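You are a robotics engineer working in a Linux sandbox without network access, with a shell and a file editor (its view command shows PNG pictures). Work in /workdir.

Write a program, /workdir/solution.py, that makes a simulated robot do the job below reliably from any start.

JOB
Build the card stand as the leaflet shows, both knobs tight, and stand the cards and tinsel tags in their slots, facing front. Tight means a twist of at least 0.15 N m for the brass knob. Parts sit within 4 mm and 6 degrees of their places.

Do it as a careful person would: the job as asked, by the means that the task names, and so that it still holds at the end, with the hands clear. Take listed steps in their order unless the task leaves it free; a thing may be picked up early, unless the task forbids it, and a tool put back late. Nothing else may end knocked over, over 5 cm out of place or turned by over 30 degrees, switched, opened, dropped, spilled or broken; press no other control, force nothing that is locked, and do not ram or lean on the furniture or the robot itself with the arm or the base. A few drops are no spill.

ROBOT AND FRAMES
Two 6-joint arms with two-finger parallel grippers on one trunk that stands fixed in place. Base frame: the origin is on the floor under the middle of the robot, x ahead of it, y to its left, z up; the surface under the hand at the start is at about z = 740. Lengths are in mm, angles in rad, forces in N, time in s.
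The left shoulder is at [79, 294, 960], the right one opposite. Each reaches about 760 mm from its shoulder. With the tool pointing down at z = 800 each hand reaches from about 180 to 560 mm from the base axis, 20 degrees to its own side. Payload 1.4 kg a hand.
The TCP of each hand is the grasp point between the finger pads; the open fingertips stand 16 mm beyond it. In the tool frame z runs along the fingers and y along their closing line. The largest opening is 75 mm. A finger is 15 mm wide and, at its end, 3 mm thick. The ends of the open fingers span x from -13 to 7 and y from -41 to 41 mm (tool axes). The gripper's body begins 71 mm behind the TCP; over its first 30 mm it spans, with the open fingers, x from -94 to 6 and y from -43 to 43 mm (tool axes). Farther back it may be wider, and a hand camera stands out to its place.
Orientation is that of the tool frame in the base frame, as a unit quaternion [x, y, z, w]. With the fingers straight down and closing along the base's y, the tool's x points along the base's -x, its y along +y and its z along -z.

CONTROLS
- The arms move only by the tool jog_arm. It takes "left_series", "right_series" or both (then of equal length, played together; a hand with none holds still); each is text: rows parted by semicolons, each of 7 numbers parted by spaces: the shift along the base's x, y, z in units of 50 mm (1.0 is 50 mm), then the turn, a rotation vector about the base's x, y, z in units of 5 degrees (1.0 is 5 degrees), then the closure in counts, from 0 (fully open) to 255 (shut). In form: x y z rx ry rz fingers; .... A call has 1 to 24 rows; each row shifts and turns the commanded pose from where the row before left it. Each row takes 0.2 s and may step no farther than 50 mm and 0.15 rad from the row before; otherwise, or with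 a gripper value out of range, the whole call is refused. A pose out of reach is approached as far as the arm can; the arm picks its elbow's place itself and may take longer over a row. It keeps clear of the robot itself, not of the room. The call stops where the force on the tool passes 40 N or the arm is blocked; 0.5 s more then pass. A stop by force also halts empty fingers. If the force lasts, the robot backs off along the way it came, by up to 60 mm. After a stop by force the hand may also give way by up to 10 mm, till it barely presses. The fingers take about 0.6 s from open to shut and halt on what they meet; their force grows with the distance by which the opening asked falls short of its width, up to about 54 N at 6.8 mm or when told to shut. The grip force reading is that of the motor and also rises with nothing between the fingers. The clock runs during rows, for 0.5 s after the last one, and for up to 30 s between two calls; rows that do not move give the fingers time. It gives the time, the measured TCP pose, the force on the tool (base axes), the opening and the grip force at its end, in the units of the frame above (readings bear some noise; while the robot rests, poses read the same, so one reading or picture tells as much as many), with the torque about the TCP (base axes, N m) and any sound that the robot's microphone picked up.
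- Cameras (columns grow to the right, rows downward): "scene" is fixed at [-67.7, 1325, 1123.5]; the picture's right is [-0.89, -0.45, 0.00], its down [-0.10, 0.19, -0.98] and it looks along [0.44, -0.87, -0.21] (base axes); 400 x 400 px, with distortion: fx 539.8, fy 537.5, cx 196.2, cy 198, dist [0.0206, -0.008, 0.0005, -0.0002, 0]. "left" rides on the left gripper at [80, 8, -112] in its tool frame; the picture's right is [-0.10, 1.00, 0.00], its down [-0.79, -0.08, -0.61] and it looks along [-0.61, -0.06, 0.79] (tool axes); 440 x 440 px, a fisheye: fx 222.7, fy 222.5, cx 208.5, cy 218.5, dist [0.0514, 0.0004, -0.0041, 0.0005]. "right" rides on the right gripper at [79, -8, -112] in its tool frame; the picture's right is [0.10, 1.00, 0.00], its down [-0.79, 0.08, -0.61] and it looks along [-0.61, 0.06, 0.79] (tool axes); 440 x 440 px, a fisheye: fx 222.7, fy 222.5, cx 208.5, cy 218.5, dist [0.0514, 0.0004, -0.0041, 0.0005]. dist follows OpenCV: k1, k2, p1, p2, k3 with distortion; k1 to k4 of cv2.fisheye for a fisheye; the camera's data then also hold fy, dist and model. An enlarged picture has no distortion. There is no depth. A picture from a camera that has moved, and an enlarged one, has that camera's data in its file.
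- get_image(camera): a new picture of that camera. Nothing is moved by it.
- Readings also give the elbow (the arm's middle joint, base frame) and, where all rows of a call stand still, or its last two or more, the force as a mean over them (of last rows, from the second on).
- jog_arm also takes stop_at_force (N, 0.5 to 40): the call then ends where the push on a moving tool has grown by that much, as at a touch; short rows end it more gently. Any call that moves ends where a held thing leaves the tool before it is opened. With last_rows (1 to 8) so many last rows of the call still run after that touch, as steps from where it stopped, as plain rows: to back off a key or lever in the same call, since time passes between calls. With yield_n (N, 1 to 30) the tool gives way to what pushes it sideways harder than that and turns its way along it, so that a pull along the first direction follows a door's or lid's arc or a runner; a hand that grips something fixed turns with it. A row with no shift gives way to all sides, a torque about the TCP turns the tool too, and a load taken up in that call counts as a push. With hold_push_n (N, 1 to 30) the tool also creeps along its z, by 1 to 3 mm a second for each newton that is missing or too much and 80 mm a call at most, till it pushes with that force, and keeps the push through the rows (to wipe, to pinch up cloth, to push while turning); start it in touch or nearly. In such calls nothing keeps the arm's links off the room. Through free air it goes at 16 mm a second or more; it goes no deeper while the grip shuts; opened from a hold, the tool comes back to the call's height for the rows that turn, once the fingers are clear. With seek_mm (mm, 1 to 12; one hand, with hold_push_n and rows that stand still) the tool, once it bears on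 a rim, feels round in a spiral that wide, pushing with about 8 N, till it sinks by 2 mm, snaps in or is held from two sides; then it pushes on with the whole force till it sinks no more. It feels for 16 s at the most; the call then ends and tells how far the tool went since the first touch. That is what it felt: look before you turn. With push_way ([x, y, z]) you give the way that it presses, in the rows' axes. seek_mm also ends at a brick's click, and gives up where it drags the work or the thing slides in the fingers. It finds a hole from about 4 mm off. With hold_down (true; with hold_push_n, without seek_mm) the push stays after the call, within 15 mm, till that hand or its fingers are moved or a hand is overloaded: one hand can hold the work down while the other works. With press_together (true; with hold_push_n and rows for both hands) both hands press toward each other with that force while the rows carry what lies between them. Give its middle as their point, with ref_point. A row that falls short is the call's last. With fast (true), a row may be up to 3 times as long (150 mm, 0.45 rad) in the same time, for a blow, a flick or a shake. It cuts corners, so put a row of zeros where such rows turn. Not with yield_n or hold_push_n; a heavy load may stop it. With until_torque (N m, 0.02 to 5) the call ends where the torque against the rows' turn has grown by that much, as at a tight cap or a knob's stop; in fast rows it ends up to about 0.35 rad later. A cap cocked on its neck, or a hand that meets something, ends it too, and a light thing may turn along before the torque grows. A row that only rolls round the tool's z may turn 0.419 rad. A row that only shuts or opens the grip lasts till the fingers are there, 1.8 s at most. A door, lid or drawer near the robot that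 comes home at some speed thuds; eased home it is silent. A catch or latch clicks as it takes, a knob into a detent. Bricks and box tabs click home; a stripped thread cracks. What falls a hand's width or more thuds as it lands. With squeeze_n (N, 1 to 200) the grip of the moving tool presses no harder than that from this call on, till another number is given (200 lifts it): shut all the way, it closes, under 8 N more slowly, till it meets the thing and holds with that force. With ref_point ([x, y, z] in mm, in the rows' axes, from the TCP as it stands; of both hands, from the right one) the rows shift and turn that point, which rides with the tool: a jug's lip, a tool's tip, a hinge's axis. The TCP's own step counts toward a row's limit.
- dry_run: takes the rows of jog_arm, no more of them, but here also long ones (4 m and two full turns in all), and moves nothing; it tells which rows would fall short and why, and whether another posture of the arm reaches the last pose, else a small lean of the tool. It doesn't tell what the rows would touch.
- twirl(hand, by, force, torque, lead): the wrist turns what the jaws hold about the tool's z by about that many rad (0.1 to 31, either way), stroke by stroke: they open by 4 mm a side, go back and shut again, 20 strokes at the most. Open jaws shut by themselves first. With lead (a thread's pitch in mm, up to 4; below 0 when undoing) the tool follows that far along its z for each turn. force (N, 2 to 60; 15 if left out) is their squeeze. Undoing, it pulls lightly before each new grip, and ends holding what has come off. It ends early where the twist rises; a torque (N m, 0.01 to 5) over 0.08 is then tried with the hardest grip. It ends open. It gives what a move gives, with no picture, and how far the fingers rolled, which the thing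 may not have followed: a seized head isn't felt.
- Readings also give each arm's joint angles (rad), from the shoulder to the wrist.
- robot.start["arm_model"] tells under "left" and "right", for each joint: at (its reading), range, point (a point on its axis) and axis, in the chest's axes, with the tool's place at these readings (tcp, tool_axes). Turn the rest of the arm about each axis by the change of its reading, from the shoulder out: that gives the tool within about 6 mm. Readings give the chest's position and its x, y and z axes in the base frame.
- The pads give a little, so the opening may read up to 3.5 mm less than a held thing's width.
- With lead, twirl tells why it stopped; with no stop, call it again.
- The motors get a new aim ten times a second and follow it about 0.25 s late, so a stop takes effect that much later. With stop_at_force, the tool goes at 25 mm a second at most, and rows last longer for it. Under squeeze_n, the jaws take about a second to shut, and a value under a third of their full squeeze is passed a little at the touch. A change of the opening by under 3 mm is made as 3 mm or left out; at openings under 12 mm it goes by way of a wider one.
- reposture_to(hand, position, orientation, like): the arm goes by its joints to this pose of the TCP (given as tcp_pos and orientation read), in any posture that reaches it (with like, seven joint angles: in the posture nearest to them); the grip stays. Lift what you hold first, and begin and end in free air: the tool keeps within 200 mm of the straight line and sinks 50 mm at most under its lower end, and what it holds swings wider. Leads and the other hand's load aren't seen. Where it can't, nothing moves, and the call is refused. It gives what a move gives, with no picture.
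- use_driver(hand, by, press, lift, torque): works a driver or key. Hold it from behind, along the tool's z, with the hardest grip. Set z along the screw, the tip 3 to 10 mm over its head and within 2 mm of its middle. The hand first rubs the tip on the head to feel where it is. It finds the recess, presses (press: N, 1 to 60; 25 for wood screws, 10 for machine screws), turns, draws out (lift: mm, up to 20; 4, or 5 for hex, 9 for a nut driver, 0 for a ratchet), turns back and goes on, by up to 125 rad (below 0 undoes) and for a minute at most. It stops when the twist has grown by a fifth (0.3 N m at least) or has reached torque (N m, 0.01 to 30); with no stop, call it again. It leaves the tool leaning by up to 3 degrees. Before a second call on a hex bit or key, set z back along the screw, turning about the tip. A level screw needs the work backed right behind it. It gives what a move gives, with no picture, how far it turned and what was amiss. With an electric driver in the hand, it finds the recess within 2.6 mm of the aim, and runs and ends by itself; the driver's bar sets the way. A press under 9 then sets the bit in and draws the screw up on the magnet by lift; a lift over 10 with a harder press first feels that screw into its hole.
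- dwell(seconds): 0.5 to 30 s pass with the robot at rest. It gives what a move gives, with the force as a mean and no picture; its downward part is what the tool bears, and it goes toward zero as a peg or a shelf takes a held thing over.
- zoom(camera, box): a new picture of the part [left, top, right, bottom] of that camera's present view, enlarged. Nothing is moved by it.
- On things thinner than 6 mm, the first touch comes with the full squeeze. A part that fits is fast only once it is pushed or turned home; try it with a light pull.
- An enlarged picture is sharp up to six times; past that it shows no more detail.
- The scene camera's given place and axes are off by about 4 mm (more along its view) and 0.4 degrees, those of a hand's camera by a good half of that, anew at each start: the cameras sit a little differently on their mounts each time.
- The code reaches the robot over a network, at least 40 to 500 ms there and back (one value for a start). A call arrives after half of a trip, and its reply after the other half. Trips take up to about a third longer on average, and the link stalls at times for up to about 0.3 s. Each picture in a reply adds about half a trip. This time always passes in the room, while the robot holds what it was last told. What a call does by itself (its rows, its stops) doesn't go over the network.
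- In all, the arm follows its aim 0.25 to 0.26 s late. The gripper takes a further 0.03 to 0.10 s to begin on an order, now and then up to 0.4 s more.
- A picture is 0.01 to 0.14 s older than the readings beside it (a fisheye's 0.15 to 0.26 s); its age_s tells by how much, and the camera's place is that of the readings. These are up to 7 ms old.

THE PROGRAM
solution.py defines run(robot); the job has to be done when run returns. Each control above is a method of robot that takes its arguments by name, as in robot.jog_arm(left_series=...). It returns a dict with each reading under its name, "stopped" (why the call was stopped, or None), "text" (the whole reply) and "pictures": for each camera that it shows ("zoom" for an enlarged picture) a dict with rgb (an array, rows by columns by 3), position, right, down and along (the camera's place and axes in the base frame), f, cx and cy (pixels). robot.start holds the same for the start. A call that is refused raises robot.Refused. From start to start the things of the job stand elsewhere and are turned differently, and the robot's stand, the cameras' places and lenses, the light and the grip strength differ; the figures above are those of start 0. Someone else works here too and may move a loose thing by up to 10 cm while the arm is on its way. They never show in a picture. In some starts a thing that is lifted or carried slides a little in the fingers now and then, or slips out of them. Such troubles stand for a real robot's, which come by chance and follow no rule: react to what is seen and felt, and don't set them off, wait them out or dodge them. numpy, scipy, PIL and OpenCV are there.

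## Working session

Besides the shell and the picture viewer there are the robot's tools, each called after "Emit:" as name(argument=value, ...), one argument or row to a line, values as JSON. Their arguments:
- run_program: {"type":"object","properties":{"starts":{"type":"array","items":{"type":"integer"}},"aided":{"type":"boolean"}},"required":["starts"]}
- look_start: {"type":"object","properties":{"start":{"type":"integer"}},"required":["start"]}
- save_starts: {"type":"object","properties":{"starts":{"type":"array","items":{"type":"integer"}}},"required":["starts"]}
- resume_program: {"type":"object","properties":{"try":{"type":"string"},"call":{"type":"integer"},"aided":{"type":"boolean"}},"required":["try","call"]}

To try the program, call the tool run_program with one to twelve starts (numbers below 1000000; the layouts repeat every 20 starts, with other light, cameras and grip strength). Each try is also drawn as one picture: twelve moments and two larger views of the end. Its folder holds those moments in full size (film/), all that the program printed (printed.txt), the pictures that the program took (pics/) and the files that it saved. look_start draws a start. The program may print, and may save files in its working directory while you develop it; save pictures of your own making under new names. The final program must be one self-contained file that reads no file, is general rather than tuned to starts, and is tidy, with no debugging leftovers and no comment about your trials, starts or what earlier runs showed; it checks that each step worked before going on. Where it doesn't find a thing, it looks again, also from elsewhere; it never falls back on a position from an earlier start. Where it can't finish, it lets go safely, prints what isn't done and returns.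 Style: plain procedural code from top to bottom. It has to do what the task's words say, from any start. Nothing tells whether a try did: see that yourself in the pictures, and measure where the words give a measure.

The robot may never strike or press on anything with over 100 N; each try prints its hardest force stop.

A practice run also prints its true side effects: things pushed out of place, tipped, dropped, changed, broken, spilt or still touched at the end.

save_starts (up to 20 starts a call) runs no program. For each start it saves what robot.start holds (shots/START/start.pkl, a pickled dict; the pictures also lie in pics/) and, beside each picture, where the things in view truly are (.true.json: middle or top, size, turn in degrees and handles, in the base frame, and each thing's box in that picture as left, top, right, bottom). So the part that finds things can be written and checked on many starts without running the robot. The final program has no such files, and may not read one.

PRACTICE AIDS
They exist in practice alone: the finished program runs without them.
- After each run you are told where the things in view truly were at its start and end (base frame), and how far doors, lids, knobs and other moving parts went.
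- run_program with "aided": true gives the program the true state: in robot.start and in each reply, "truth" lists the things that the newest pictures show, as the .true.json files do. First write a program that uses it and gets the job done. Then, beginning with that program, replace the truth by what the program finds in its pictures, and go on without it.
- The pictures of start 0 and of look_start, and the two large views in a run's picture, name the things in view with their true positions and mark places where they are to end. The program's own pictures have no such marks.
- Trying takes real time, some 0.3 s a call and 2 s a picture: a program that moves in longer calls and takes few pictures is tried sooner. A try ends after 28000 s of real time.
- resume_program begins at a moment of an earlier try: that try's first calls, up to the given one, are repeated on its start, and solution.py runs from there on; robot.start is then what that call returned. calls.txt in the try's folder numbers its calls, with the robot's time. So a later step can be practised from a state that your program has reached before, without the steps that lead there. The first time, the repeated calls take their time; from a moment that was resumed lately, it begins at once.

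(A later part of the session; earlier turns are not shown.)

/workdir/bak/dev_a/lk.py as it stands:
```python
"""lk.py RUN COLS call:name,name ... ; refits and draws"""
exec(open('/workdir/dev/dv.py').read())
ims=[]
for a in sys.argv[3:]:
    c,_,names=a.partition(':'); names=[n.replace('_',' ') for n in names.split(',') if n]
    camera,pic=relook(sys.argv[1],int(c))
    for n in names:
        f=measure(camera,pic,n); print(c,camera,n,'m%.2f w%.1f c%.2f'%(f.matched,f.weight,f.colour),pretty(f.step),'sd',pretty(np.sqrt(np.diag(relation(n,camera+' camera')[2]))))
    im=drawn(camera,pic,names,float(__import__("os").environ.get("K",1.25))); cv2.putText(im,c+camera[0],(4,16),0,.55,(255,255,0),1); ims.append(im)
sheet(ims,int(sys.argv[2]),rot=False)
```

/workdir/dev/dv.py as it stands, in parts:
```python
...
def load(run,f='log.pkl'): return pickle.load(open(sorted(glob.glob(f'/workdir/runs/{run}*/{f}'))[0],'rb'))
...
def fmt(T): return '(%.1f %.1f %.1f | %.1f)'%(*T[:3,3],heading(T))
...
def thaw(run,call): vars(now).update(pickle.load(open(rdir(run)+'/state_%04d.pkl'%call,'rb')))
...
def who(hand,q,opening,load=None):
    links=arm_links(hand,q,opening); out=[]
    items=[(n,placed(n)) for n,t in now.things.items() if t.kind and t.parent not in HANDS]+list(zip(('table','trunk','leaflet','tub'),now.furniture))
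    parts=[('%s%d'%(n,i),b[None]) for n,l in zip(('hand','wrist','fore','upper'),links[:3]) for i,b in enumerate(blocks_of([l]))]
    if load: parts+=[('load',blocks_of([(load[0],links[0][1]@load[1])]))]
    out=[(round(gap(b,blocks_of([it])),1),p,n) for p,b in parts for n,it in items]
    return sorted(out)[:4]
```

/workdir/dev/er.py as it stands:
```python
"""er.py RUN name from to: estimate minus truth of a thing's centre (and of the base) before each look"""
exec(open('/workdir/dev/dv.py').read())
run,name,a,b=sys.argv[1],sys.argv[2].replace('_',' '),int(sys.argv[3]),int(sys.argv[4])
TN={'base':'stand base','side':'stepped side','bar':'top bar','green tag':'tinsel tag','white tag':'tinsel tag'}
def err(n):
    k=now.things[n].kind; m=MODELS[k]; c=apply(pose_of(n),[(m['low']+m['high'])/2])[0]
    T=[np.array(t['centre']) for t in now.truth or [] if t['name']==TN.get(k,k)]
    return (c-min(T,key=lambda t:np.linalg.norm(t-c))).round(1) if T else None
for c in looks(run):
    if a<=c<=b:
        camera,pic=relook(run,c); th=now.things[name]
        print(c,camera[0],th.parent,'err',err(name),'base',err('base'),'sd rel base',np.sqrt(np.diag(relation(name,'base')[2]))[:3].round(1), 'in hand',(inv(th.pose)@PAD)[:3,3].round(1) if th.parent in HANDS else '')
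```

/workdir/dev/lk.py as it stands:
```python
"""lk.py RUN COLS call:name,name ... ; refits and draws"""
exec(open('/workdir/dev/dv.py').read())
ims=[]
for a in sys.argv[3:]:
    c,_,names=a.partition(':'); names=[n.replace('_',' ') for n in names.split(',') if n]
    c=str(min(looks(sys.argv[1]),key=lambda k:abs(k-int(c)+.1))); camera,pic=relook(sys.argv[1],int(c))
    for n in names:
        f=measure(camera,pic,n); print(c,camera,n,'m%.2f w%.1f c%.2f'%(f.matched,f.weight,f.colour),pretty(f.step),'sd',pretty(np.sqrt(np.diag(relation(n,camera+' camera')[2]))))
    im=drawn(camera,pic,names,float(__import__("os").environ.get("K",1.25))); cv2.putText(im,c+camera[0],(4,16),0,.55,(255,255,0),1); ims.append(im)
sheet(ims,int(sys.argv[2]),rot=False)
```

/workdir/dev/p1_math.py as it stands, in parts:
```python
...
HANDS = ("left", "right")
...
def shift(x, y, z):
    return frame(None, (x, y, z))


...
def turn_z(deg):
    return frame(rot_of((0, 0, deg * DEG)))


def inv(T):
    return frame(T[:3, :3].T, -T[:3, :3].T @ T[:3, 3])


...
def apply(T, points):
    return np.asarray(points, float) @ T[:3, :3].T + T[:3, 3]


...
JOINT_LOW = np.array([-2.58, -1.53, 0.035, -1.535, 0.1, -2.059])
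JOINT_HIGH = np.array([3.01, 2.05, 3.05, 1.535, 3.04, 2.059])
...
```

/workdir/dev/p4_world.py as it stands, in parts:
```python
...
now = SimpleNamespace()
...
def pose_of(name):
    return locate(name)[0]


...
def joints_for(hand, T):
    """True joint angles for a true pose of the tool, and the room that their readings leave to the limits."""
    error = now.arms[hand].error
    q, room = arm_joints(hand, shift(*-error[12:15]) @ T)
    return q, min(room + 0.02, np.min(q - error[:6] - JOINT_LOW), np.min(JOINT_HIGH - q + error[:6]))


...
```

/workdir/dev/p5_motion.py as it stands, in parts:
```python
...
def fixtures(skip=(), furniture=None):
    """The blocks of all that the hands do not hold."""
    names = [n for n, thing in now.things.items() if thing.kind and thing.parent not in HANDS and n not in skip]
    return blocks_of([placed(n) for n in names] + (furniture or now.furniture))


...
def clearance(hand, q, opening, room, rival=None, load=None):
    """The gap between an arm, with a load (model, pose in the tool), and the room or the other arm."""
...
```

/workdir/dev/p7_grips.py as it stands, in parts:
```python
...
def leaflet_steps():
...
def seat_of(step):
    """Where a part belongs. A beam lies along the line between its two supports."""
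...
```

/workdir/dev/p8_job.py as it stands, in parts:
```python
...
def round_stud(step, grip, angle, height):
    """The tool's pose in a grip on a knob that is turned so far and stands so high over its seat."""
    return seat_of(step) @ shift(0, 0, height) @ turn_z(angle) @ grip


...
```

```bash
cd /workdir/dev && cat dv.py | head -70; cat harness.py; ls ../runs/024_start2/*.pkl | tr '\n' ' ' | sed 's#../runs/024_start2/##g' | head -c 1500
```

```text
import glob,pickle,time,json,sys
for _f in sorted(glob.glob('/workdir/dev/p[1-9]_*.py')): exec(compile(open(_f).read(),_f,'exec'))
from PIL import Image
np.set_printoptions(precision=2,suppress=True,linewidth=170)
def load(run,f='log.pkl'): return pickle.load(open(sorted(glob.glob(f'/workdir/runs/{run}*/{f}'))[0],'rb'))
def overlay(pic,scene,groups,up,k=2):
    im=cv2.resize(pic['rgb'],None,fx=k,fy=k,interpolation=cv2.INTER_CUBIC)
    for w in groups:
        f=edge_samples(pic,scene,w,up,spread(.01,.01))
        if not f: continue
        tot,_=edge_match(f,np.zeros(len(f['uv'])),0.8)
        for uv,t in zip(f['uv'],tot):
            cv2.circle(im,tuple(np.round(((uv+.5)*k-.5)*8).astype(int)),7,(0,255,0) if t>.08 else (255,0,255),-1,cv2.LINE_AA,3)
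    return im
def sheet(ims,cols,path='/workdir/pics/a.png',rot=True):
    h=max(i.shape[0] for i in ims); w=max(i.shape[1] for i in ims)
    W=np.zeros((h*((len(ims)+cols-1)//cols),w*cols,3),np.uint8)
    for n,i in enumerate(ims): W[n//cols*h:n//cols*h+i.shape[0],n%cols*w:n%cols*w+i.shape[1]]=i[::-1,::-1] if rot else i
    Image.fromarray(W).save(path)
def ray(pic,C,u,v,rot=True):
    if rot: u,v=439-u,439-v
    x=(u+.5-pic['cx'])/pic['f']; y=(v+.5-pic['cy'])/pic.get('fy',pic['f'])
    if pic.get('model')=='fisheye':
        r=np.hypot(x,y); t=r; k=pic['dist']
        for _ in range(9): t=r/(1+k[0]*t**2+k[1]*t**4+k[2]*t**6+k[3]*t**8)
        x,y=x/r*np.tan(t),y/r*np.tan(t)
    W=inv(C); return W[:3,3],W[:3,:3]@unit(np.array([x,y,1]))
def onplane(r,ax,val): o,d=r; return (o+d*(val-o[ax])/d[ax]).round(1)
def truth(s):
    seen={}
    for c in ['scene','left','right']:
        for t in json.load(open(f'/workdir/shots/{s%20}/pics/000_{c}.true.json'))['things']: seen[(t['name'],tuple(t['centre']))]=t
    T=list(seen.values()); g=lambda n:sorted([t for t in T if t['name']==n],key=lambda t:t['centre'][0])
    b=g('stand base')[0]; sd=g('stepped side')[0]; po=g('post')
    o=dict(base=shift(*b['centre'][:2],740)@turn_z(b['yaw']+90),rack=shift(*sd['centre'][:2],740)@turn_z(sd['yaw']+90))
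    a,c=np.array(po[0]['centre']),np.array(po[1]['centre']); m=(a+c)/2
    o['post tray']=shift(m[0],m[1],740)@turn_z(np.arctan2(*(c-a)[1::-1])/DEG); o['all']=T
    for n,k in(('red rail',)*2,('green rail',)*2,('blue rail',)*2,('top bar','bar')):
        t=g(n)[0]; o[k]=shift(*t['centre'])@turn_z(t['yaw']-90)@shift(0,0,-10 if k=='bar' else -13)
    return o
def fmt(T): return '(%.1f %.1f %.1f | %.1f)'%(*T[:3,3],heading(T))
import zlib
def say(*a): print(*a)
def pretty(step): return "[%5.1f %5.1f %5.1f |%5.1f %5.1f %5.1f]" % tuple(step / [1, 1, 1, DEG, DEG, DEG])
def rdir(run): return sorted(glob.glob(f'/workdir/runs/{run}*'))[0]
def thaw(run,call): vars(now).update(pickle.load(open(rdir(run)+'/state_%04d.pkl'%call,'rb')))
def relook(run,call):
    camera,pic,st,tr=pickle.loads(zlib.decompress(open(rdir(run)+'/look_%04d.pkl'%call,'rb').read()))
    vars(now).update(pickle.loads(st)); now.truth=tr
    return camera,prepare(pic,now.gains[camera])
def looks(run): return sorted(int(f[-8:-4]) for f in glob.glob(rdir(run)+'/look_*.pkl'))
def drawn(camera,pic,names,k=1.5):
    all_names,scene,up=view_from(pose_of(camera+' camera'))
    im=overlay(pic,scene,[[all_names.index(n)] for n in names],up,k)
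    return im if camera=='scene' else im[::-1,::-1].copy()
def who(hand,q,opening,load=None):
    links=arm_links(hand,q,opening); out=[]
    items=[(n,placed(n)) for n,t in now.things.items() if t.kind and t.parent not in HANDS]+list(zip(('table','trunk','leaflet','tub'),now.furniture))
    parts=[('%s%d'%(n,i),b[None]) for n,l in zip(('hand','wrist','fore','upper'),links[:3]) for i,b in enumerate(blocks_of([l]))]
    if load: parts+=[('load',blocks_of([(load[0],links[0][1]@load[1])]))]
    out=[(round(gap(b,blocks_of([it])),1),p,n) for p,b in parts for n,it in items]
    return sorted(out)[:4]


# ================================================================ development harness
import pickle, base64, zlib, time, traceback
np.set_printoptions(precision=1, suppress=True, linewidth=170)
DEV = SimpleNamespace(calls=0, pics=0, shot=0, truth=None, log=[], t0=time.time())
TRUE_NAMES = {"stand base": "base", "stepped side": "side", "top bar": "bar", "tinsel tag": "tag"}


class Spy:
    def __init__(self, robot):
        self.robot, self.start, self.Refused = robot, robot.start, robot.Refused

    def __getattr__(self, name):
        def call(**kw):
            r = getattr(self.robot, name)(**kw)
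            DEV.calls += 1
            DEV.pics += name in ("zoom", "get_image")
            if r.get("truth") and name in ("zoom", "get_image"):
                DEV.truth = r["truth"]
            if r.get("stopped"):
                say("STOPPED", r["stopped"])
            DEV.log.append((DEV.calls, name, kw, {k: v for k, v in r.items() if k != "pictures"}))
            return r
        return call


def say(*a):
    print("%4d" % DEV.calls, *a, file=open("say.txt", "a"))


def pretty(step):
    return "[%5.1f %5.1f %5.1f |%5.1f %5.1f %5.1f]" % tuple(step / [1, 1, 1, DEG, DEG, DEG])


def freeze():
    d = {k: v for k, v in vars(now).items() if k not in ("robot", "lenses")}
    d["reply"] = {k: v for k, v in now.reply.items() if k not in ("pictures", "truth")}
    d["lenses"] = {c: dict({k: v for k, v in l.items() if k not in ("rgb", "image")}, image=np.zeros((l["image"].shape[0], 1))) for c, l in now.lenses.items()}
    return pickle.dumps(d)


def checkpoint(label):
    open("state_%04d.pkl" % DEV.calls, "wb").write(freeze())
    say("==", label, "t=%.0f real=%.0f pics=%d" % (now.reply["time_s"], time.time() - DEV.t0, DEV.pics), "cpu=%.0f" % time.process_time())


_measure, _take_picture = measure, take_picture


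def take_picture(camera, *a, **k):
    pic = _take_picture(camera, *a, **k)
    pic["call"] = DEV.calls
    open("look_%04d.pkl" % DEV.calls, "wb").write(zlib.compress(pickle.dumps((camera, {k: v for k, v in pic.items() if k != "image"}, freeze(), DEV.truth)), 1))
    return pic


def measure(camera, pic, name, *a, **k):
    fit = _measure(camera, pic, name, *a, **k)
    if VERBOSE or not fit.good:
        say("   %s %-11s m%.2f w%4.1f c%.2f %s %s" % (camera[0], name, fit.matched, fit.weight, fit.colour, pretty(fit.step), "" if fit.good else "BAD"))
    return fit


def traced(name, show=lambda *a: ""):
    inner = globals()[name]

    def outer(*a, **k):
        if name in CHECKPOINTS:
            checkpoint(name + " " + str(show(*a)))
        else:
            say(" ", name, show(*a))
        return inner(*a, **k)
    globals()[name] = outer


CHECKPOINTS = ("do_step", "insert", "screw_on")
traced("do_step", lambda s, *a: s.name)
traced("insert", lambda h, s, *a: h + " " + s.name)
traced("refind", lambda n: n)
traced("slide", lambda n, g, w, s, goals: "%s %s" % (n, [T[:2, 3] for T in goals]))
traced("hand_over", lambda h, *a: h)
traced("close_on", lambda h, n, g, *a: "%s %s pad %s z %s" % (h, n, (g.pose @ PAD)[:3, 3], g.pose[:3, 2].round(2)))
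_run = run


def run(robot):
    spy = Spy(robot)
    try:
        if STATE:
            vars(now).update(pickle.loads(zlib.decompress(base64.b64decode(STATE))))
            now.robot, DEV.calls = spy, FIRST_CALL
            experiment()
        elif FRESH:
            begin(spy)
            experiment()
        else:
            _run(spy)
    except Exception:
        say(traceback.format_exc())
        print(traceback.format_exc()[-300:])
    checkpoint("end")
    pickle.dump(DEV.log, open("log.pkl", "wb"))
log.pkl look_0002.pkl look_0004.pkl look_0006.pkl look_0008.pkl look_0010.pkl look_0012.pkl look_0033.pkl look_0034.pkl look_0037.pkl look_0039.pkl look_0041.pkl look_0048.pkl look_0049.pkl look_0057.pkl look_0058.pkl look_0060.pkl look_0061.pkl look_0075.pkl look_0076.pkl look_0081.pkl look_0082.pkl look_0086.pkl look_0089.pkl look_0097.pkl look_0099.pkl look_0109.pkl look_0111.pkl look_0120.pkl look_0121.pkl look_0123.pkl look_0124.pkl look_0128.pkl look_0129.pkl look_0133.pkl look_0135.pkl look_0138.pkl look_0140.pkl look_0149.pkl look_0150.pkl look_0157.pkl look_0159.pkl look_0163.pkl look_0164.pkl look_0166.pkl look_0167.pkl look_0172.pkl look_0173.pkl look_0179.pkl look_0180.pkl look_0184.pkl look_0187.pkl look_0195.pkl look_0196.pkl look_0199.pkl look_0200.pkl look_0205.pkl look_0206.pkl look_0208.pkl look_0209.pkl look_0212.pkl state_0034.pkl state_0039.pkl state_0054.pkl state_0086.pkl state_0097.pkl state_0109.pkl state_0117.pkl state_0135.pkl state_0156.pkl state_0159.pkl state_0184.pkl state_0192.pkl state_0203.pkl state_0209.pkl state_0213.pkl 
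```

```bash
cd /workdir/dev && cat > k1.py <<'E'
from dv import *
thaw('024_start2',192)
hand=[h for h in HANDS if now.arms[h].held][0]; name=now.arms[hand].held
step=[s for s in leaflet_steps() if s.name==name][0]
grip=inv(now.things[name].pose); print(hand,name,grip.round(2)); print(seat_of(step).round(2), fmt(pose_of('bar')))
room=fixtures([name])
for a in range(-120,121,15):
    q,m=joints_for(hand,round_stud(step,grip,a,0)); m2=joints_for(hand,round_stud(step,grip,a,8))[1]
    print(a,q.round(2),'%.2f %.2f'%(m,m2),'%.1f'%clearance(hand,q,44,room), who(hand,q,44)[:2])
print(JOINT_LOW,JOINT_HIGH)
E
python3 k1.py; tail -25 ../runs/024_start2/say.txt | cut -c1-200
```

```text
left knob 0 [[-0.69 -0.17  0.7  -5.28]
 [-0.12  0.98  0.12 -0.93]
 [-0.71 -0.   -0.7  23.37]
 [ 0.    0.    0.    1.  ]]
[[  1.    -0.02   0.   545.75]
 [  0.02   1.     0.04  93.68]
 [ -0.    -0.04   1.   952.98]
 [  0.     0.     0.     1.  ]] (549.1 -59.9 934.4 | 6.3)
-120 [ 0.21  1.14  0.24  1.87  0.75 -1.74] -0.45 -0.49 -10.9 [(np.float64(-10.9), 'hand7', 'bar'), (np.float64(8.7), 'hand7', 'post 0')]
-105 [ 0.21  1.11  0.24  1.63  0.76 -1.35] -0.08 -0.09 2.1 [(np.float64(2.1), 'hand4', 'bar'), (np.float64(12.3), 'hand7', 'post 0')]
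-90 [ 0.23  0.74  0.94  1.05  0.83 -0.98] 0.33 0.29 5.3 [(np.float64(5.3), 'hand4', 'bar'), (np.float64(18.5), 'hand4', 'post 0')]
-75 [ 0.26  0.57  1.24  0.73  0.97 -0.66] 0.65 0.61 5.5 [(np.float64(5.5), 'hand4', 'bar'), (np.float64(18.0), 'hand4', 'post 0')]
-60 [ 0.3   0.47  1.41  0.53  1.16 -0.38] 0.87 0.83 5.8 [(np.float64(5.8), 'hand4', 'bar'), (np.float64(16.8), 'hand7', 'bar')]
-45 [ 0.35  0.42  1.49  0.44  1.38 -0.14] 0.99 0.95 6.0 [(np.float64(6.0), 'hand4', 'bar'), (np.float64(13.9), 'hand7', 'bar')]
-30 [0.41 0.41 1.5  0.43 1.6  0.08] 1.01 0.97 6.1 [(np.float64(6.1), 'hand4', 'bar'), (np.float64(11.6), 'hand7', 'bar')]
-15 [0.46 0.44 1.45 0.5  1.82 0.31] 0.93 0.89 6.3 [(np.float64(6.3), 'hand4', 'bar'), (np.float64(9.9), 'hand7', 'bar')]
0 [0.51 0.52 1.31 0.65 2.02 0.56] 0.74 0.70 6.4 [(np.float64(6.4), 'hand4', 'bar'), (np.float64(9.1), 'hand7', 'bar')]
15 [0.54 0.65 1.08 0.91 2.18 0.86] 0.47 0.43 4.5 [(np.float64(4.5), 'hand7', 'bar'), (np.float64(6.4), 'hand4', 'bar')]
30 [0.57 0.9  0.62 1.34 2.29 1.19] 0.11 0.08 4.5 [(np.float64(4.5), 'hand7', 'bar'), (np.float64(6.3), 'hand4', 'bar')]
45 [0.57 1.11 0.24 1.76 2.33 1.55] -0.28 -0.31 -7.4 [(np.float64(-7.4), 'hand4', 'bar'), (np.float64(-3.4), 'hand4', 'post 0')]
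60 [0.57 1.14 0.24 1.97 2.3  1.9 ] -0.65 -0.68 4.0 [(np.float64(4.0), 'hand4', 'bar'), (np.float64(5.0), 'hand5', 'bar')]
75 [0.55 1.18 0.24 2.14 2.22 2.2 ] -0.97 -1.00 1.4 [(np.float64(1.4), 'hand5', 'bar'), (np.float64(16.0), 'hand6', 'bar')]
90 [0.53 1.2  0.24 2.26 2.1  2.45] -1.23 -1.25 19.0 [(np.float64(19.0), 'hand6', 'bar'), (np.float64(19.9), 'hand0', 'bar')]
105 [0.5  1.22 0.24 2.34 1.97 2.66] -1.42 -1.45 5.9 [(np.float64(5.9), 'hand3', 'bar'), (np.float64(23.2), 'hand2', 'bar')]
120 [0.46 1.23 0.24 2.4  1.82 2.84] -1.55 -1.58 -19.0 [(np.float64(-19.0), 'hand3', 'bar'), (np.float64(3.1), 'hand2', 'bar')]
[-2.58 -1.53  0.04 -1.53  0.1  -2.06] [3.01 2.05 3.05 1.53 3.04 2.06]
 209    r knob 0      m0.75 w 9.8 c0.51 [ -2.3  -0.3   1.9 |  0.3  -5.2  -0.0] 
 209 == first stroke t=436 real=569 pics=59 cpu=39
 212    r bar         m0.11 w34.6 c0.33 [ -0.0  -0.0  -0.0 | -0.0  -0.1  -0.1] BAD
 212    r knob 0      m0.17 w 3.4 c0.00 [  0.5  -0.1   0.4 |  0.1  -0.1  -0.1] BAD
 212 knob at [-2.7  0.5 14.9]
 213 Traceback (most recent call last):
  File "solution.py", line 2006, in run
    experiment()
    ~~~~~~~~~~^^
  File "solution.py", line 2058, in experiment
    for k in (5,6,7,8,9): assert try_to(do_step, steps[k].name, steps[k])
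                                 ~~~~~~^^^^^^^^^^^^^^^^^^^^^^^^^^^^^^^^^^
  File "solution.py", line 1897, in try_to
    action(*arguments)
    ~~~~~~^^^^^^^^^^^^
  File "solution.py", line 1983, in outer
    return inner(*a, **k)
  File "solution.py", line 1873, in do_step
    (screw_on if now.things[name].kind == "knob" else insert)(hand, step)
    ~~~~~~~~~~~~~~~~~~~~~~~~~~~~~~~~~~~~~~~~~~~~~~~~~~~~~~~~~^^^^^^^^^^^^
  File "solution.py", line 2050, in screw_on
    raise SystemError("knob")
SystemError: knob

 213 == end t=441 real=573 pics=60 cpu=39
```

```bash
cd /workdir/dev && sed -n '/^def edge_points/,/^def template/p' p2_vision.py
```

```text
def edge_points(pic, scene, group, up, spacing=7):
    """Points on the visible edges of the group's models: how each moves across its edge in the picture
    with a step of the group's first model, the colours on its two sides, and whether these are unsure."""
    C = scene[group[0]][1]
    edges = np.concatenate([apply(inv(C) @ scene[i][1], scene[i][0]["edges"]) for i in group])
    start, span = edges[:, 0], edges[:, 1] - edges[:, 0]
    gap = max(1.5, spacing * max(np.linalg.norm(apply(C, start), axis=1).min(), 120) / pic["f"])
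    counts = np.maximum(1, np.round(np.linalg.norm(span, axis=1) / gap)).astype(int)
    edge = np.repeat(np.arange(len(counts)), counts)
    part = (np.arange(len(edge)) - np.repeat(np.cumsum(counts) - counts, counts) + 0.5) / counts[edge]
    local = start[edge] + span[edge] * part[:, None]
    P, way = apply(C, local), unit(span[edge]) @ C[:3, :3].T
    uv = project(pic, P)
    along = project(pic, P + way) - uv
    extent = np.linalg.norm(along, axis=1) * np.linalg.norm(span[edge], axis=1)
    keep = np.flatnonzero(in_picture(pic, uv) & (P[:, 2] > 10) & (extent > 3.5))
    keep = keep[cast(scene, unit(P[keep]), up)[0] > np.linalg.norm(P[keep], axis=1) - 0.4]
    rays, aside = unit(P[keep]), unit(np.cross(P[keep], way[keep]))
    (depth_minus, minus, hit_minus), (depth_plus, plus, hit_plus) = [cast(scene, unit(rays + s * aside / pic["f"]), up) for s in (-0.5, 0.5)]
    contrast = np.linalg.norm(plus - minus, axis=1) / (np.linalg.norm(plus + minus, axis=1) + 1)
    unsure = (hit_minus != hit_plus) & ((contrast < 0.06) | (np.abs(depth_plus - depth_minus) > 220))
    good = ((contrast > 0.04) | unsure) & (np.isin(hit_minus, group) | np.isin(hit_plus, group))
    keep, aside = keep[good], aside[good]
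    if len(keep) < 3:
        return None
    P, uv, along = P[keep], uv[keep], unit(along[keep])
    normal = along[:, ::-1] * (-1, 1)
    slope = np.stack([((project(pic, P + 0.1 * e) - uv) * normal).sum(1) / 0.1 for e in np.eye(3)], 1)
    sign = np.sign((slope * aside).sum(1))[:, None]
    slope = slope * sign @ C[:3, :3]
    return dict(J=np.hstack([slope, np.cross(local[keep], slope)]), uv=uv, along=along, normal=normal * sign,
                extent=extent[keep], plus=plus[good], minus=minus[good], unsure=unsure[good], local=local[keep],
                share=0.5 / np.sqrt(np.bincount(edge[keep])[edge[keep]]))


def edge_samples(pic, scene, group, up, cov):
    """The edge points, each with the strongest edges of the right colours that the picture shows across it."""
    found = edge_points(pic, scene, group, up)
    if not found:
        return None
    J, uv, along, normal, extent, plus, minus = (found[k] for k in "J uv along normal extent plus minus".split())
    reach = int(np.clip(3 * np.sqrt(np.percentile((J @ cov * J).sum(1), 90)) + 4, 6, 70))
    line = uv[:, None] + normal[:, None] * np.arange(-reach, reach + 1)[:, None]
    width = np.minimum(extent / 4, 2.5)[:, None, None] * along[:, None]
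    rgb = sum(sample(pic, line + s * width) for s in (-1, -0.5, 0, 0.5, 1)) / 5
    shading = 0.12 * (plus[:, :, None] * plus[:, None] + minus[:, :, None] * minus[:, None])
    noise = (0.004 * (plus + minus).sum(1) ** 2 / 3 + 20)[:, None, None] * np.eye(3)
    weights = unit(np.linalg.solve(shading + noise, (plus - minus)[..., None])[..., 0])
    change = np.gradient(rgb, axis=1)
    response = np.where(found["unsure"][:, None], np.linalg.norm(change, axis=2), (change * weights[:, None]).sum(2))
    level = gaussian_filter1d(np.linalg.norm(rgb, axis=2), 3, axis=1) + 40
    strength = np.clip((response / level - 0.006) / 0.05, 0, None)
    left, right = np.roll(response, 1, 1), np.roll(response, -1, 1)
    peak = (response > left) & (response >= right) & in_picture(pic, line, 1)
    peak[:, [0, -1]] = False
    strength = np.where(peak, strength / (1 + strength), 0)
    offset = np.arange(-reach, reach + 1) + (right - left) / np.maximum(2 * (2 * response - left - right), 1e-6) * peak
    best = np.argsort(-strength, axis=1)[:, :8]
    return dict(found, offset=np.take_along_axis(offset, best, 1), strength=np.take_along_axis(strength, best, 1))


def edge_match(found, moved, sigma):
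    """How well each sample, moved by so many pixels, lies on an edge, and where that edge is."""
    pull = found["strength"] * np.exp(-0.5 * ((found["offset"] - moved[:, None]) / sigma) ** 2)
    total = pull.sum(1)
    return total, (pull * found["offset"]).sum(1) / (total + 1e-9)


def slide_to_edges(found, d, mean, prior, sigmas):
    """Moves the step d to the nearest good match of the edges; gives it with its information and score."""
    J = found["J"]
    for sigma in sigmas:
        total, goal = edge_match(found, J @ d, sigma)
        weight = total / (total + 0.15) * found["share"] / sigma ** 2
        information = J.T @ (J * weight[:, None])
        d = np.linalg.solve(information + prior, J.T @ (weight * goal) + prior @ mean)
    total = edge_match(found, J @ d, 1.0)[0]
    score = (np.log1p(np.minimum(total, 1) / 0.15) * found["share"]).sum() - 0.5 * (d - mean) @ prior @ (d - mean)
    return d, information, score


def search_starts(found, mean, cov, count):
    """The best of many steps drawn from the prior."""
    J = found["J"]
    pick = np.unique(np.linspace(0, len(J) - 1, 300).astype(int))
    scale = np.sqrt((J @ cov * J).sum(1).mean())
    sigma = max(1.0, scale / 4)
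    grid = np.arange(-80, 81)
    table = found["strength"][pick, :, None] * np.exp(-0.5 * ((found["offset"][pick, :, None] - grid) / sigma) ** 2)
    table = np.log1p(table.max(1) / 0.15) * found["share"][pick, None] * len(J) / len(pick)
    draws = np.random.default_rng(0).standard_normal((6000 if scale > 3 else 600, 6))
    steps = mean + 1.2 * draws @ np.linalg.cholesky(cov).T
    cells = np.clip(np.round(steps @ J[pick].T).astype(int) + 80, 0, 160)
    score = table[np.arange(len(pick)), cells].sum(1) - 0.3 * (draws ** 2).sum(1)
    return [np.zeros(6)] + list(steps[np.argsort(-score)[:count]]), sigma


def fit_model(pics, scene, group, up, cov):
    """Fits a rigid group of the scene to pictures from one place. Gives the step from its expected pose,
    what the pictures tell of that step, the share of edge points that lie on an edge, and their weight."""
    expected = scene[group[0]][1]
    cov = cov + spread(0.02, 0.01)
    C, prior, window = expected, np.linalg.inv(cov), cov
    for stage in range(4):
        moved = [(model, C @ inv(expected) @ T if i in group else T) for i, (model, T) in enumerate(scene)]
        parts = [p for p in (edge_samples(pic, moved, group, up, window) for pic in pics) if p]
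        if not parts:
            return np.zeros(6), np.zeros((6, 6)), 0.0, 0
        found = {key: np.concatenate([p[key] for p in parts]) for key in parts[0]}
        mean = pose_step(inv(C) @ expected)
        starts, sigma = search_starts(found, mean, cov, 10) if stage == 0 else ([np.zeros(6)], 2.0 if stage == 1 else 1.0)
        sigmas = list(np.geomspace(sigma, 1.0, 6)) + [0.8, 0.7, 0.7]
        d, information, _ = max((slide_to_edges(found, s, mean, prior, sigmas) for s in starts), key=lambda r: r[2])
        C = C @ step_pose(d)
        window = cov * 0.05
        if stage and np.abs(found["J"] @ d).mean() < 0.4:
            break
    total = edge_match(found, found["J"] @ d, 0.8)[0]
    matched = ((total > 0.08) * found["share"]).sum() / found["share"].sum()
    return pose_step(inv(expected) @ C), information, matched, found["share"].sum()


# ---------------------------------------------------------------- colours, and the search for a thing on the table

def seen_colours(pic, scene, index, up, count=400):
    """The expected and the true colours of points on a model, as far as they are in view."""
    model, C = scene[index]
    rays = unit(apply(C, np.random.default_rng(0).uniform(model["low"], model["high"], (count, 3))))
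    uv = project(pic, rays)
    _, expected, hit = cast(scene, rays, up)
    keep = in_picture(pic, uv) & (hit == index) & (rays[:, 2] > 0)
    return expected[keep], sample(pic, uv[None])[0][keep]


def colour_match(seen, expected):
    """From 0 to 1: hue counts for much, brightness for little."""
    red, green, blue = np.moveaxis(np.log((seen + 12) / (expected + 12)), -1, 0)
    level = (red + green + blue) / 3
    return np.exp(-((red - level) ** 2 + (green - level) ** 2 + (blue - level) ** 2) / 0.08 - level ** 2 / 0.8)


def template(group, eye):
```

```bash
cd /workdir/dev && cat > k2.py <<'E'
from dv import *
for run in ('023_start5','024_start5','024_start2'):
    L=load(run); last=None
    for c,n,kw,r in L:
        if r.get('truth') and n in('zoom','get_image'):
            T=r['truth']; T=T['things'] if isinstance(T,dict) else T
            b=[t for t in T if t['name']=='stand base']
            ps=[t for t in T if t['name']=='post' and abs(t['centre'][2]-865)<3]
            if b and ps:
                B=shift(*b[0]['centre'][:2],740)@turn_z(b[0]['yaw']+90)
                s=' '.join('%s y%.1f'%(apply(inv(B),np.array(p['centre'])).round(1),(p['yaw']-b[0]['yaw']+45)%90-45) for p in ps)
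                if s!=last: print(run,c,s)
                last=s
E
python3 k2.py | tail -40; sed -n '/^ 159 == insert/,/^ 184/p' ../runs/024_start2/say.txt | cut -c1-150 | head -50
```

```text
023_start5 185 [ 65.6 148.9 125. ] y0.0
023_start5 209 [ 65.6 148.9 125. ] y0.0 [  66.4 -147.2  126. ] y1.0
023_start5 214 [ 65.6 148.9 125. ] y0.0 [  67.4 -147.2  125. ] y0.0
023_start5 248 [ 65.6 148.9 125. ] y0.0 [  66.4 -147.2  125. ] y0.0
023_start5 256 [ 65.6 148.9 125. ] y0.0 [  67.4 -147.2  125. ] y0.0
023_start5 270 [ 65.6 148.9 125. ] y0.0 [  66.4 -147.2  125. ] y0.0
023_start5 275 [ 65.6 148.9 125. ] y0.0 [  67.4 -147.2  125. ] y0.0
023_start5 290 [ 64.6 148.9 125. ] y0.0 [  67.4 -147.2  125. ] y0.0
023_start5 302 [ 65.6 148.9 125. ] y0.0 [  67.4 -147.2  125. ] y0.0
024_start5 120 [ 65.6 148.9 125. ] y0.0
024_start5 156 [ 65.6 148.9 125. ] y0.0 [  67.4 -147.2  125. ] y0.0
024_start2 86 [ 66. 148. 125.] y0.0
024_start2 133 [ 66. 148. 125.] y0.0 [  67. -148.  125.] y1.0
024_start2 172 [ 63. 149. 125.] y0.0 [  65. -148.  125.] y0.0
024_start2 179 [ 65. 149. 125.] y0.0 [  65. -147.  125.] y0.0
024_start2 184 [ 66. 149. 125.] y0.0 [  67. -147.  125.] y0.0
024_start2 199 [ 67. 149. 125.] y0.0 [  67. -148.  125.] y0.0
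024_start2 205 [ 67. 147. 125.] y0.0 [  67. -149.  125.] y0.0
024_start2 208 [ 64. 148. 125.] y0.0 [  67. -148.  125.] y0.0
024_start2 212 [ 65. 148. 125.] y0.0 [  67. -147.  125.] y0.0
 159 == insert right bar t=328 real=409 pics=41 cpu=27
 163    r post 0      m0.95 w 3.2 c0.70 [ -1.2   1.1  -0.1 | -0.0   0.1   0.1] 
 163    r post 1      m0.00 w 0.0 c0.50 [  0.0   0.0   0.0 |  0.0   0.0   0.0] BAD
 163    r bar         m0.94 w 5.1 c0.72 [  0.3   0.2   0.0 |  0.0   0.0   0.1] 
 164    l post 0      m0.85 w13.5 c0.87 [  0.4  -2.6   1.1 |  0.5  -0.1   0.4] 
 164    l post 1      m0.67 w 5.4 c0.92 [ -2.2  -0.3   0.1 |  0.0  -0.1  -0.3] 
 164    l bar         m0.99 w39.7 c0.85 [ -1.0  12.8  -0.9 | -0.1  -0.7  -0.8] 
 165      settle [ -0.0  -3.6   0.9 | -0.4   0.1  -0.7] [-0.9 -4.1 -0.3  4.2  3.9  2. ]
 166    r post 0      m0.93 w 2.5 c0.64 [ -0.4   0.5   0.1 |  0.0   0.0   0.0] 
 166    r post 1      m0.00 w 0.0 c0.50 [  0.0   0.0   0.0 |  0.0   0.0   0.0] BAD
 166    slid bar
 166    r bar         m0.91 w10.6 c0.67 [  0.1  -3.5  -0.2 | -0.1   0.3  -0.2] 
 167    l post 0      m0.70 w13.4 c0.87 [ -0.3  -0.4  -0.1 | -0.1   0.1   0.3] 
 167    l post 1      m0.71 w 2.7 c0.95 [ -0.2  -0.0  -0.0 |  0.0   0.0   0.0] 
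 167    slid bar
 167    l bar         m0.99 w39.7 c0.87 [ -0.5  18.1  -0.5 |  0.1  -0.6   0.0] 
 168      settle [  0.1  -0.3   1.2 |  0.0  -0.1  -0.2] [-0.8 -3.9  1.   4.5  2.4  3. ]
 169      glide  [ -0.8   0.5  26.8 | -0.1   0.1   0.1] [27.2 26.5] [0.3, -0.6, 1.7]
 170      glide  [  0.6  -1.8  19.7 | -0.1   0.0  -0.1] [19.8 19.5] [0.9, -0.4, -0.6]
 171      glide  [  0.9  -1.2   3.2 |  0.6  -0.5   0.1] [1.8 4.7] [0.2, -1.0, 0.4]
 172    r post 0      m0.41 w 1.6 c0.55 [ -0.4   0.2   0.0 |  0.0   0.0   0.0] BAD
 172    r post 1      m0.00 w 0.0 c0.50 [  0.0   0.0   0.0 |  0.0   0.0   0.0] BAD
 172    r bar         m0.95 w13.3 c0.68 [  0.6   0.2   0.0 |  0.1   0.3   0.4] 
 173    l post 0      m0.58 w 8.9 c0.92 [ -0.6  -0.4  -0.9 | -0.0  -1.5   0.3] 
 173    l post 1      m0.53 w 2.6 c0.86 [  0.2   0.0   0.0 | -0.0  -0.0   0.0] 
 173    l bar         m0.98 w34.5 c0.89 [  0.6  -0.1   0.4 |  0.2   0.1   2.6] 
 173    seated? bar [  4.2  -1.3   4.0 |  0.7  -0.4   2.1] [2.1 5.9]
 175      settle [  0.2  -0.3   0.7 | -0.1   0.1   0.0] [-0.4 -2.6  0.8  2.4  3.   3.3]
 176      glide  [ -0.9  -0.3  27.5 | -0.2   0.1  -0.1] [28.1 26.8] [-0.6, -0.3, 1.6]
 177      glide  [ -1.3  -1.0  18.8 | -0.0   0.3   0.1] [18.9 18.7] [-2.3, -2.1, 0.5]
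 178      glide  [ -1.2   0.1   0.0 | -0.3   0.4   0.2] [ 0.7 -0.6] [-0.7, -0.6, 0.8]
 179    r post 0      m1.00 w 1.2 c0.63 [  0.1  -0.4  -0.1 | -0.1  -0.0   0.0] BAD
 179    r post 1      m0.00 w 0.0 c0.50 [  0.0   0.0   0.0 |  0.0   0.0   0.0] BAD
 179    r bar         m0.98 w12.9 c0.63 [  0.7   0.0   0.0 | -0.0   0.1   0.7] 
 180    l post 0      m0.60 w 7.3 c0.88 [  0.1   0.0  -4.0 | -1.7   1.2  -0.1] 
 180    l post 1      m0.33 w 1.5 c0.17 [  0.0  -0.0   0.0 | -0.0  -0.0   0.0] BAD
 180    l bar         m1.00 w35.6 c0.90 [  1.6   1.0  -0.6 |  0.1  -0.1   3.1] 
 180    seated? bar [ -1.1  -1.8   1.3 | -0.2   0.4   4.6] [1.7 0.8]
 184    l post 0      m0.49 w12.2 c0.69 [ -0.1   0.8   0.8 | -0.2   0.1   0.6] 
```

```bash
cd /workdir/dev && K=0.8 python3 lk.py 024_start2 3 "167:bar,post 0,post 1" "173:bar,post 0,post 1" "180:bar,post 0,post 1" "166:bar,post 0" "172:bar,post 0" "179:bar,post 0"; for n in bar "post 0" "post 1"; do python3 er.py 024_start2 "$n" 160 185; done; grep -n "close_on.*bar" ../runs/024_start2/say.txt
```

```text
   slid bar
167 left bar m0.99 w39.6 c0.87 [ -0.5  18.0  -0.5 |  0.1  -0.6   0.0] sd [  0.4   1.9   0.7 |  0.3   1.0   0.2]
167 left post 0 m0.82 w11.8 c0.91 [ -0.3  -0.4  -0.1 | -0.1   0.1   0.3] sd [  0.8   1.5   0.8 |  0.5   0.3   1.0]
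167 left post 1 m0.82 w3.2 c0.95 [ -0.4  -0.0  -0.0 |  0.0   0.0  -0.0] sd [  0.9   1.4   1.3 |  0.3   0.4   1.0]
173 left bar m0.96 w38.5 c0.88 [  0.6   0.0   0.5 |  0.2   0.1   2.6] sd [  0.3   1.3   0.6 |  0.2   0.7   0.1]
173 left post 0 m0.48 w6.2 c0.93 [  0.4  -0.1  -0.0 |  0.7  -1.9   0.1] sd [  1.2   3.0   4.3 |  2.4   0.6   1.6]
173 left post 1 m0.63 w3.3 c0.85 [  0.1   0.1  -0.0 |  0.0   0.2   0.1] sd [  0.9   1.4   1.2 |  0.3   0.4   0.9]
180 left bar m1.00 w35.5 c0.90 [  1.6   1.1  -0.5 |  0.1  -0.1   3.1] sd [  0.3   1.2   0.6 |  0.2   0.6   0.1]
180 left post 0 m0.78 w11.1 c0.80 [  0.6   0.0  -0.9 |  0.6   1.6   0.1] sd [  1.2   3.3   2.4 |  1.6   0.5   1.8]
180 left post 1 m0.39 w2.2 c0.69 [ -0.0  -0.0   0.0 | -0.0  -0.1  -0.1] sd [  0.9   1.4   1.1 |  0.3   0.4   0.9]
   slid bar
166 right bar m0.91 w10.5 c0.68 [  0.1  -3.6  -0.2 | -0.1   0.3  -0.1] sd [  1.7   5.0   0.4 |  0.3   2.0   2.0]
166 right post 0 m0.93 w2.5 c0.64 [ -0.4   0.5   0.1 |  0.0   0.0   0.0] sd [  1.3   1.6   1.2 |  0.5   0.4   1.1]
172 right bar m0.95 w13.3 c0.68 [  0.6   0.2   0.0 |  0.1   0.3   0.4] sd [  1.4   2.4   0.3 |  0.3   0.9   1.6]
172 right post 0 m0.22 w1.6 c0.55 [ -0.6   0.4   0.1 |  0.0   0.0   0.0] sd [  1.4   1.6   1.2 |  0.5   0.3   1.0]
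179 right bar m0.98 w12.9 c0.63 [  0.7   0.0   0.0 | -0.0   0.1   0.7] sd [  1.4   2.2   0.3 |  0.2   0.7   1.6]
179 right post 0 m1.00 w1.2 c0.63 [  0.0  -0.3  -0.1 | -0.1  -0.0   0.0] sd [  1.8   3.1   2.6 |  1.5   0.5   1.6]
163 r right err [-2.6 -8.8 -0.9] base [-3.   7.6  0.3] sd rel base [3.4 8.  1.3] in hand [-0.2 30.8 10. ]
164 l right err [-2.2 -8.9 -0.7] base [-3.4  8.   0.3] sd rel base [2.9 7.8 1.3] in hand [-0.4 30.6 10. ]
166 r right err [-3.5  3.1 -0.8] base [-3.7  7.2  0.5] sd rel base [1. 2. 1.] in hand [ 0.1 18.  10. ]
167 l right err [ -1.1 -75.5  -0.5] base [-3.8  7.3  0.5] sd rel base [2.2 5.3 1.2] in hand [-0.2 96.6 10.4]
172 r right err [-4.5  3.4 -0.7] base [-3.8  7.1  0.5] sd rel base [1.6 2.6 1.3] in hand [ 0.3 18.5 10.9]
173 l right err [-4.1  3.5 -0.7] base [-3.7  7.2  0.5] sd rel base [1.4 2.4 1.1] in hand [-0.  18.3 10.8]
179 r right err [-4.9  2.7 -0.3] base [-3.8  7.1  0.5] sd rel base [1.6 2.2 1.1] in hand [ 0.4 18.6 10.7]
180 l right err [-4.5  2.7 -0.3] base [-3.7  7.1  0.5] sd rel base [1.5 2.2 1.1] in hand [ 0.1 18.6 10.7]
184 l base err [-5.2  2.7 -0.7] base [-3.8  7.1  0.5] sd rel base [1.3 2.6 3.1] in hand 
163 r base err [-5.5  9.3  0.3] base [-3.   7.6  0.3] sd rel base [0.5 0.7 0.3] in hand 
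164 l base err [-6.2  9.9  0.3] base [-3.4  8.   0.3] sd rel base [0.5 0.7 0.3] in hand 
166 r base err [-6.   7.7  0.6] base [-3.7  7.2  0.5] sd rel base [0.5 0.7 0.3] in hand 
167 l base err [-6.1  7.8  0.6] base [-3.8  7.3  0.5] sd rel base [0.5 0.7 0.3] in hand 
172 r base err [-3.   6.8  0.6] base [-3.8  7.1  0.5] sd rel base [0.5 0.7 0.3] in hand 
173 l base err [-2.9  6.9  0.6] base [-3.7  7.2  0.5] sd rel base [0.5 0.7 0.3] in hand 
179 r base err [-8.1  6.5 -0.3] base [-3.8  7.1  0.5] sd rel base [1.1 2.7 2.4] in hand 
180 l base err [-8.1  6.6 -0.3] base [-3.7  7.1  0.5] sd rel base [1.1 2.7 2.4] in hand 
184 l base err [-7.1 10.  -3.5] base [-3.8  7.1  0.5] sd rel base [1.4 3.6 3.8] in hand 
163 r base err [-1.4  8.7 -0.6] base [-3.   7.6  0.3] sd rel base [0.7 0.4 0.3] in hand 
164 l base err [-1.5  9.2 -0.6] base [-3.4  8.   0.3] sd rel base [0.7 0.4 0.3] in hand 
166 r base err [-2.8  7.9 -0.5] base [-3.7  7.2  0.5] sd rel base [0.7 0.4 0.3] in hand 
167 l base err [-2.9  8.  -0.4] base [-3.8  7.3  0.5] sd rel base [0.7 0.4 0.3] in hand 
172 r base err [-0.8  7.9 -0.4] base [-3.8  7.1  0.5] sd rel base [0.7 0.4 0.3] in hand 
173 l base err [-0.7  7.9 -0.4] base [-3.7  7.2  0.5] sd rel base [0.7 0.4 0.3] in hand 
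179 r base err [-0.7  6.9 -0.4] base [-3.8  7.1  0.5] sd rel base [0.7 0.4 0.3] in hand 
180 l base err [-0.7  6.9 -0.4] base [-3.7  7.1  0.5] sd rel base [0.7 0.4 0.3] in hand 
184 l base err [-2.9  6.8 -0.4] base [-3.8  7.1  0.5] sd rel base [0.7 0.4 0.3] in hand 
144: 140   close_on left bar pad [0.  0.  8.1] z [ 0.  0. -1.]
153: 150   close_on right bar pad [  0. -30.  10.] z [-1.   0.3 -0. ]
```

View /workdir/pics/a.png

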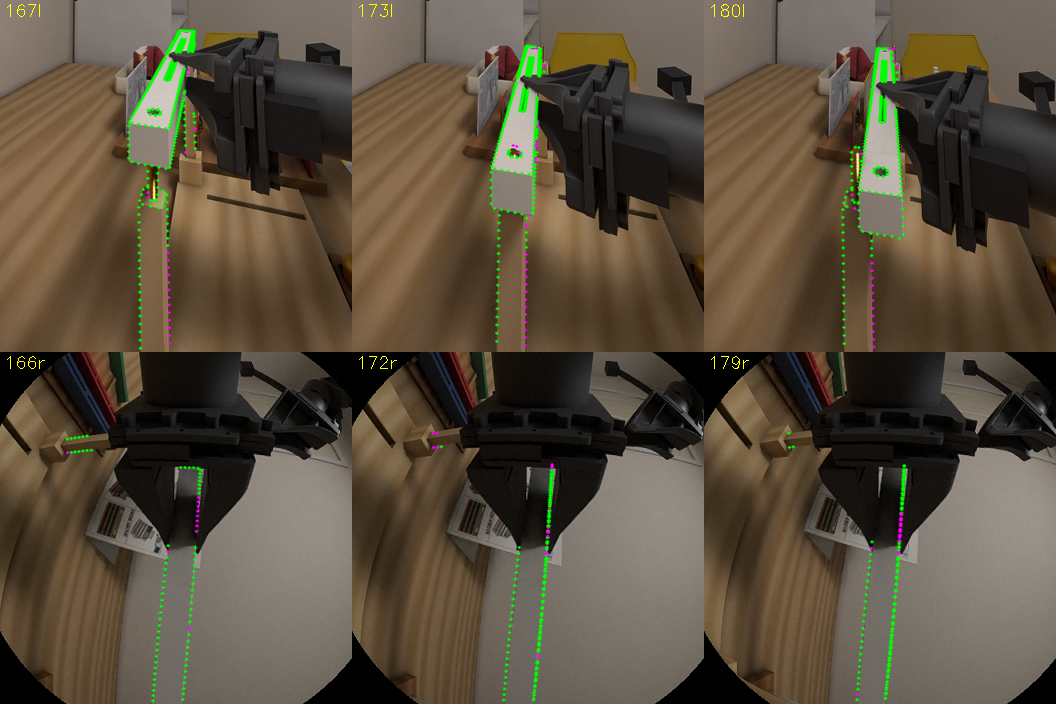

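```bash
cd /workdir/dev && grep -h "seated? post" ../runs/02[234]*/say.txt | cut -c1-100; python3 - <<'E'
import json
for t in json.load(open('/workdir/shots/5/pics/000_left.true.json'))['things']+json.load(open('/workdir/shots/5/pics/000_scene.true.json'))['things']:
    if t['name'] in('stand base','post','brass knob','top bar'): print({k:v for k,v in t.items() if k!='box'})
E
sed -n '/== do_step post 0/,/== do_step bar/p' ../runs/024_start2/say.txt | grep -v "^ *[0-9]*    [lr] \|settle" | cut -c1-130 | head -60
```

```text
 167    seated? post 0 [ -0.5  -0.3  15.5 |  0.1  -0.3  -0.1] [15.5 15.6]
 181    seated? post 0 [  0.5   0.1   2.7 |  0.1  -0.3  -0.2] [2.7 2.7]
 185    seated? post 0 [  0.4   0.2   2.7 |  0.0   0.5  -0.5] [2.7 2.7]
 210    seated? post 1 [ -0.0   0.6   1.3 | -0.0  -0.0   0.2] [1.3 1.3]
 214    seated? post 1 [  0.1   1.1   1.3 | -0.2   0.4   0.3] [1.3 1.3]
  82    seated? post 0 [  0.1   0.0   4.8 | -0.1  -0.1  -0.2] [4.8 4.7]
  86    seated? post 0 [  0.4   0.2   0.0 | -1.3   0.3  -0.4] [ 0.2 -0.1]
 129    seated? post 1 [  0.5  -0.3   6.1 | -0.1  -0.3  -0.3] [6.1 6.1]
 133    seated? post 1 [  0.6  -0.1   6.1 | -0.1   0.4   0.1] [6.1 6. ]
 135    seated? post 1 [  1.3   0.2   0.5 | -0.1  -0.3   0.1] [0.5 0.5]
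 116    seated? post 0 [  0.8  -0.2   1.3 |  0.2  -0.3  -0.1] [1.2 1.3]
 120    seated? post 0 [  0.6   0.4   0.8 | -2.2   0.2   0.2] [1.  0.5]
 152    seated? post 1 [  0.2  -1.4   0.6 | -0.4   0.3  -0.1] [0.6 0.5]
 156    seated? post 1 [  0.3  -1.3  -0.4 | -0.6   0.6   0.2] [-0.3 -0.4]
{'name': 'stand base', 'centre': [424.0, 97.0, 768.0], 'size': [340.0, 170.0, 56.0], 'yaw': -89.0, 'tilt': 0, 'foot_top_z': [740.0, 796.0]}
{'name': 'post', 'centre': [233.0, 131.0, 753.0], 'size': [14.0, 14.0, 198.0], 'yaw': 84.0, 'tilt': 90, 'foot_top_z': [746.0, 760.0]}
{'name': 'post', 'centre': [277.0, 126.0, 753.0], 'size': [14.0, 14.0, 198.0], 'yaw': 84.0, 'tilt': 90, 'foot_top_z': [746.0, 760.0]}
{'name': 'top bar', 'centre': [362.0, 457.0, 767.0], 'size': [330.0, 22.0, 20.0], 'yaw': 2.0, 'tilt': 0, 'foot_top_z': [757.0, 777.0]}
{'name': 'stand base', 'centre': [424.0, 97.0, 768.0], 'size': [340.0, 170.0, 56.0], 'yaw': -89.0, 'tilt': 0, 'foot_top_z': [740.0, 796.0]}
{'name': 'post', 'centre': [233.0, 131.0, 753.0], 'size': [14.0, 14.0, 198.0], 'yaw': 84.0, 'tilt': 90, 'foot_top_z': [746.0, 760.0]}
{'name': 'post', 'centre': [277.0, 126.0, 753.0], 'size': [14.0, 14.0, 198.0], 'yaw': 84.0, 'tilt': 90, 'foot_top_z': [746.0, 760.0]}
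{'name': 'top bar', 'centre': [362.0, 457.0, 767.0], 'size': [330.0, 22.0, 20.0], 'yaw': 2.0, 'tilt': 0, 'foot_top_z': [757.0, 777.0]}
  34 == do_step post 0 t=58 real=100 pics=8 cpu=6
  37 TROUBLE post 0 the post 0 is not where it was
  37   refind post 0
  39 == do_step post 0 t=70 real=113 pics=10 cpu=9
  41   close_on right post 0 pad [  0.   5. 110.] z [ 0. -1. -0.]
  45   hand_over right
  49   close_on left post 0 pad [  0.   0. 150.] z [ 0.7 -0.  -0.7]
  54 == insert left post 0 t=104 real=147 pics=13 cpu=11
  65      glide  [ -0.6   0.8  26.7 |  0.1  -0.0  -0.1] [26.7 26.7] [1.2, -1.2, 3.9]
  66      glide  [ 12.2   0.5  12.1 |  0.1  -2.3   0.1] [12.  12.1] [-1.0, 0.3, 5.3]
  71      glide  [ -1.2   0.0  26.6 |  0.0   0.3  -0.1] [26.6 26.6] [0.9, 0.5, 1.0]
  72      glide  [ 16.9  -4.0  25.3 | -0.6  -3.3   0.2] [25.4 25.2] [0.3, -0.8, 7.9]
  79      glide  [  0.0  -0.2  24.8 | -0.0   0.1  -0.1] [24.8 24.8] [2.2, -1.3, 0.8]
  80      glide  [  0.3   0.4   4.6 | -0.1  -0.3   0.0] [4.6 4.6] [-0.4, -0.1, 0.6]
  82    seated? post 0 [  0.1   0.0   4.8 | -0.1  -0.1  -0.2] [4.8 4.7]
  86    seated? post 0 [  0.4   0.2   0.0 | -1.3   0.3  -0.4] [ 0.2 -0.1]
  86 == do_step post 1 t=171 real=233 pics=22 cpu=13
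  89   close_on left post 1 pad [  0.   5. 150.] z [ 0. -1.  0.]
  96 TROUBLE post 1 the left hand does not get to its grip
  96   refind post 1
  97 == do_step post 1 t=195 real=254 pics=24 cpu=15
  99   close_on left post 1 pad [  0.   5. 110.] z [ 0. -1.  0.]
 107 TROUBLE post 1 the left hand does not get to its grip
 107   refind post 1
 109 == do_step post 1 t=221 real=283 pics=26 cpu=17
 111   close_on left post 1 pad [  0.   5. 110.] z [ 0. -1.  0.]
 117 == insert left post 1 t=239 real=300 pics=27 cpu=18
 126      glide  [ -0.9  -0.2  22.1 |  0.1   0.3  -0.1] [22.1 22.1] [-4.9, 5.0, 0.1]
 127      glide  [ -0.5  -1.1   6.2 | -0.2  -0.1  -0.5] [6.3 6.2] [-1.9, 4.0, 4.0]
 129    seated? post 1 [  0.5  -0.3   6.1 | -0.1  -0.3  -0.3] [6.1 6.1]
 133    seated? post 1 [  0.6  -0.1   6.1 | -0.1   0.4   0.1] [6.1 6. ]
 135    seated? post 1 [  1.3   0.2   0.5 | -0.1  -0.3   0.1] [0.5 0.5]
 135 == do_step bar t=269 real=338 pics=35 cpu=20
```

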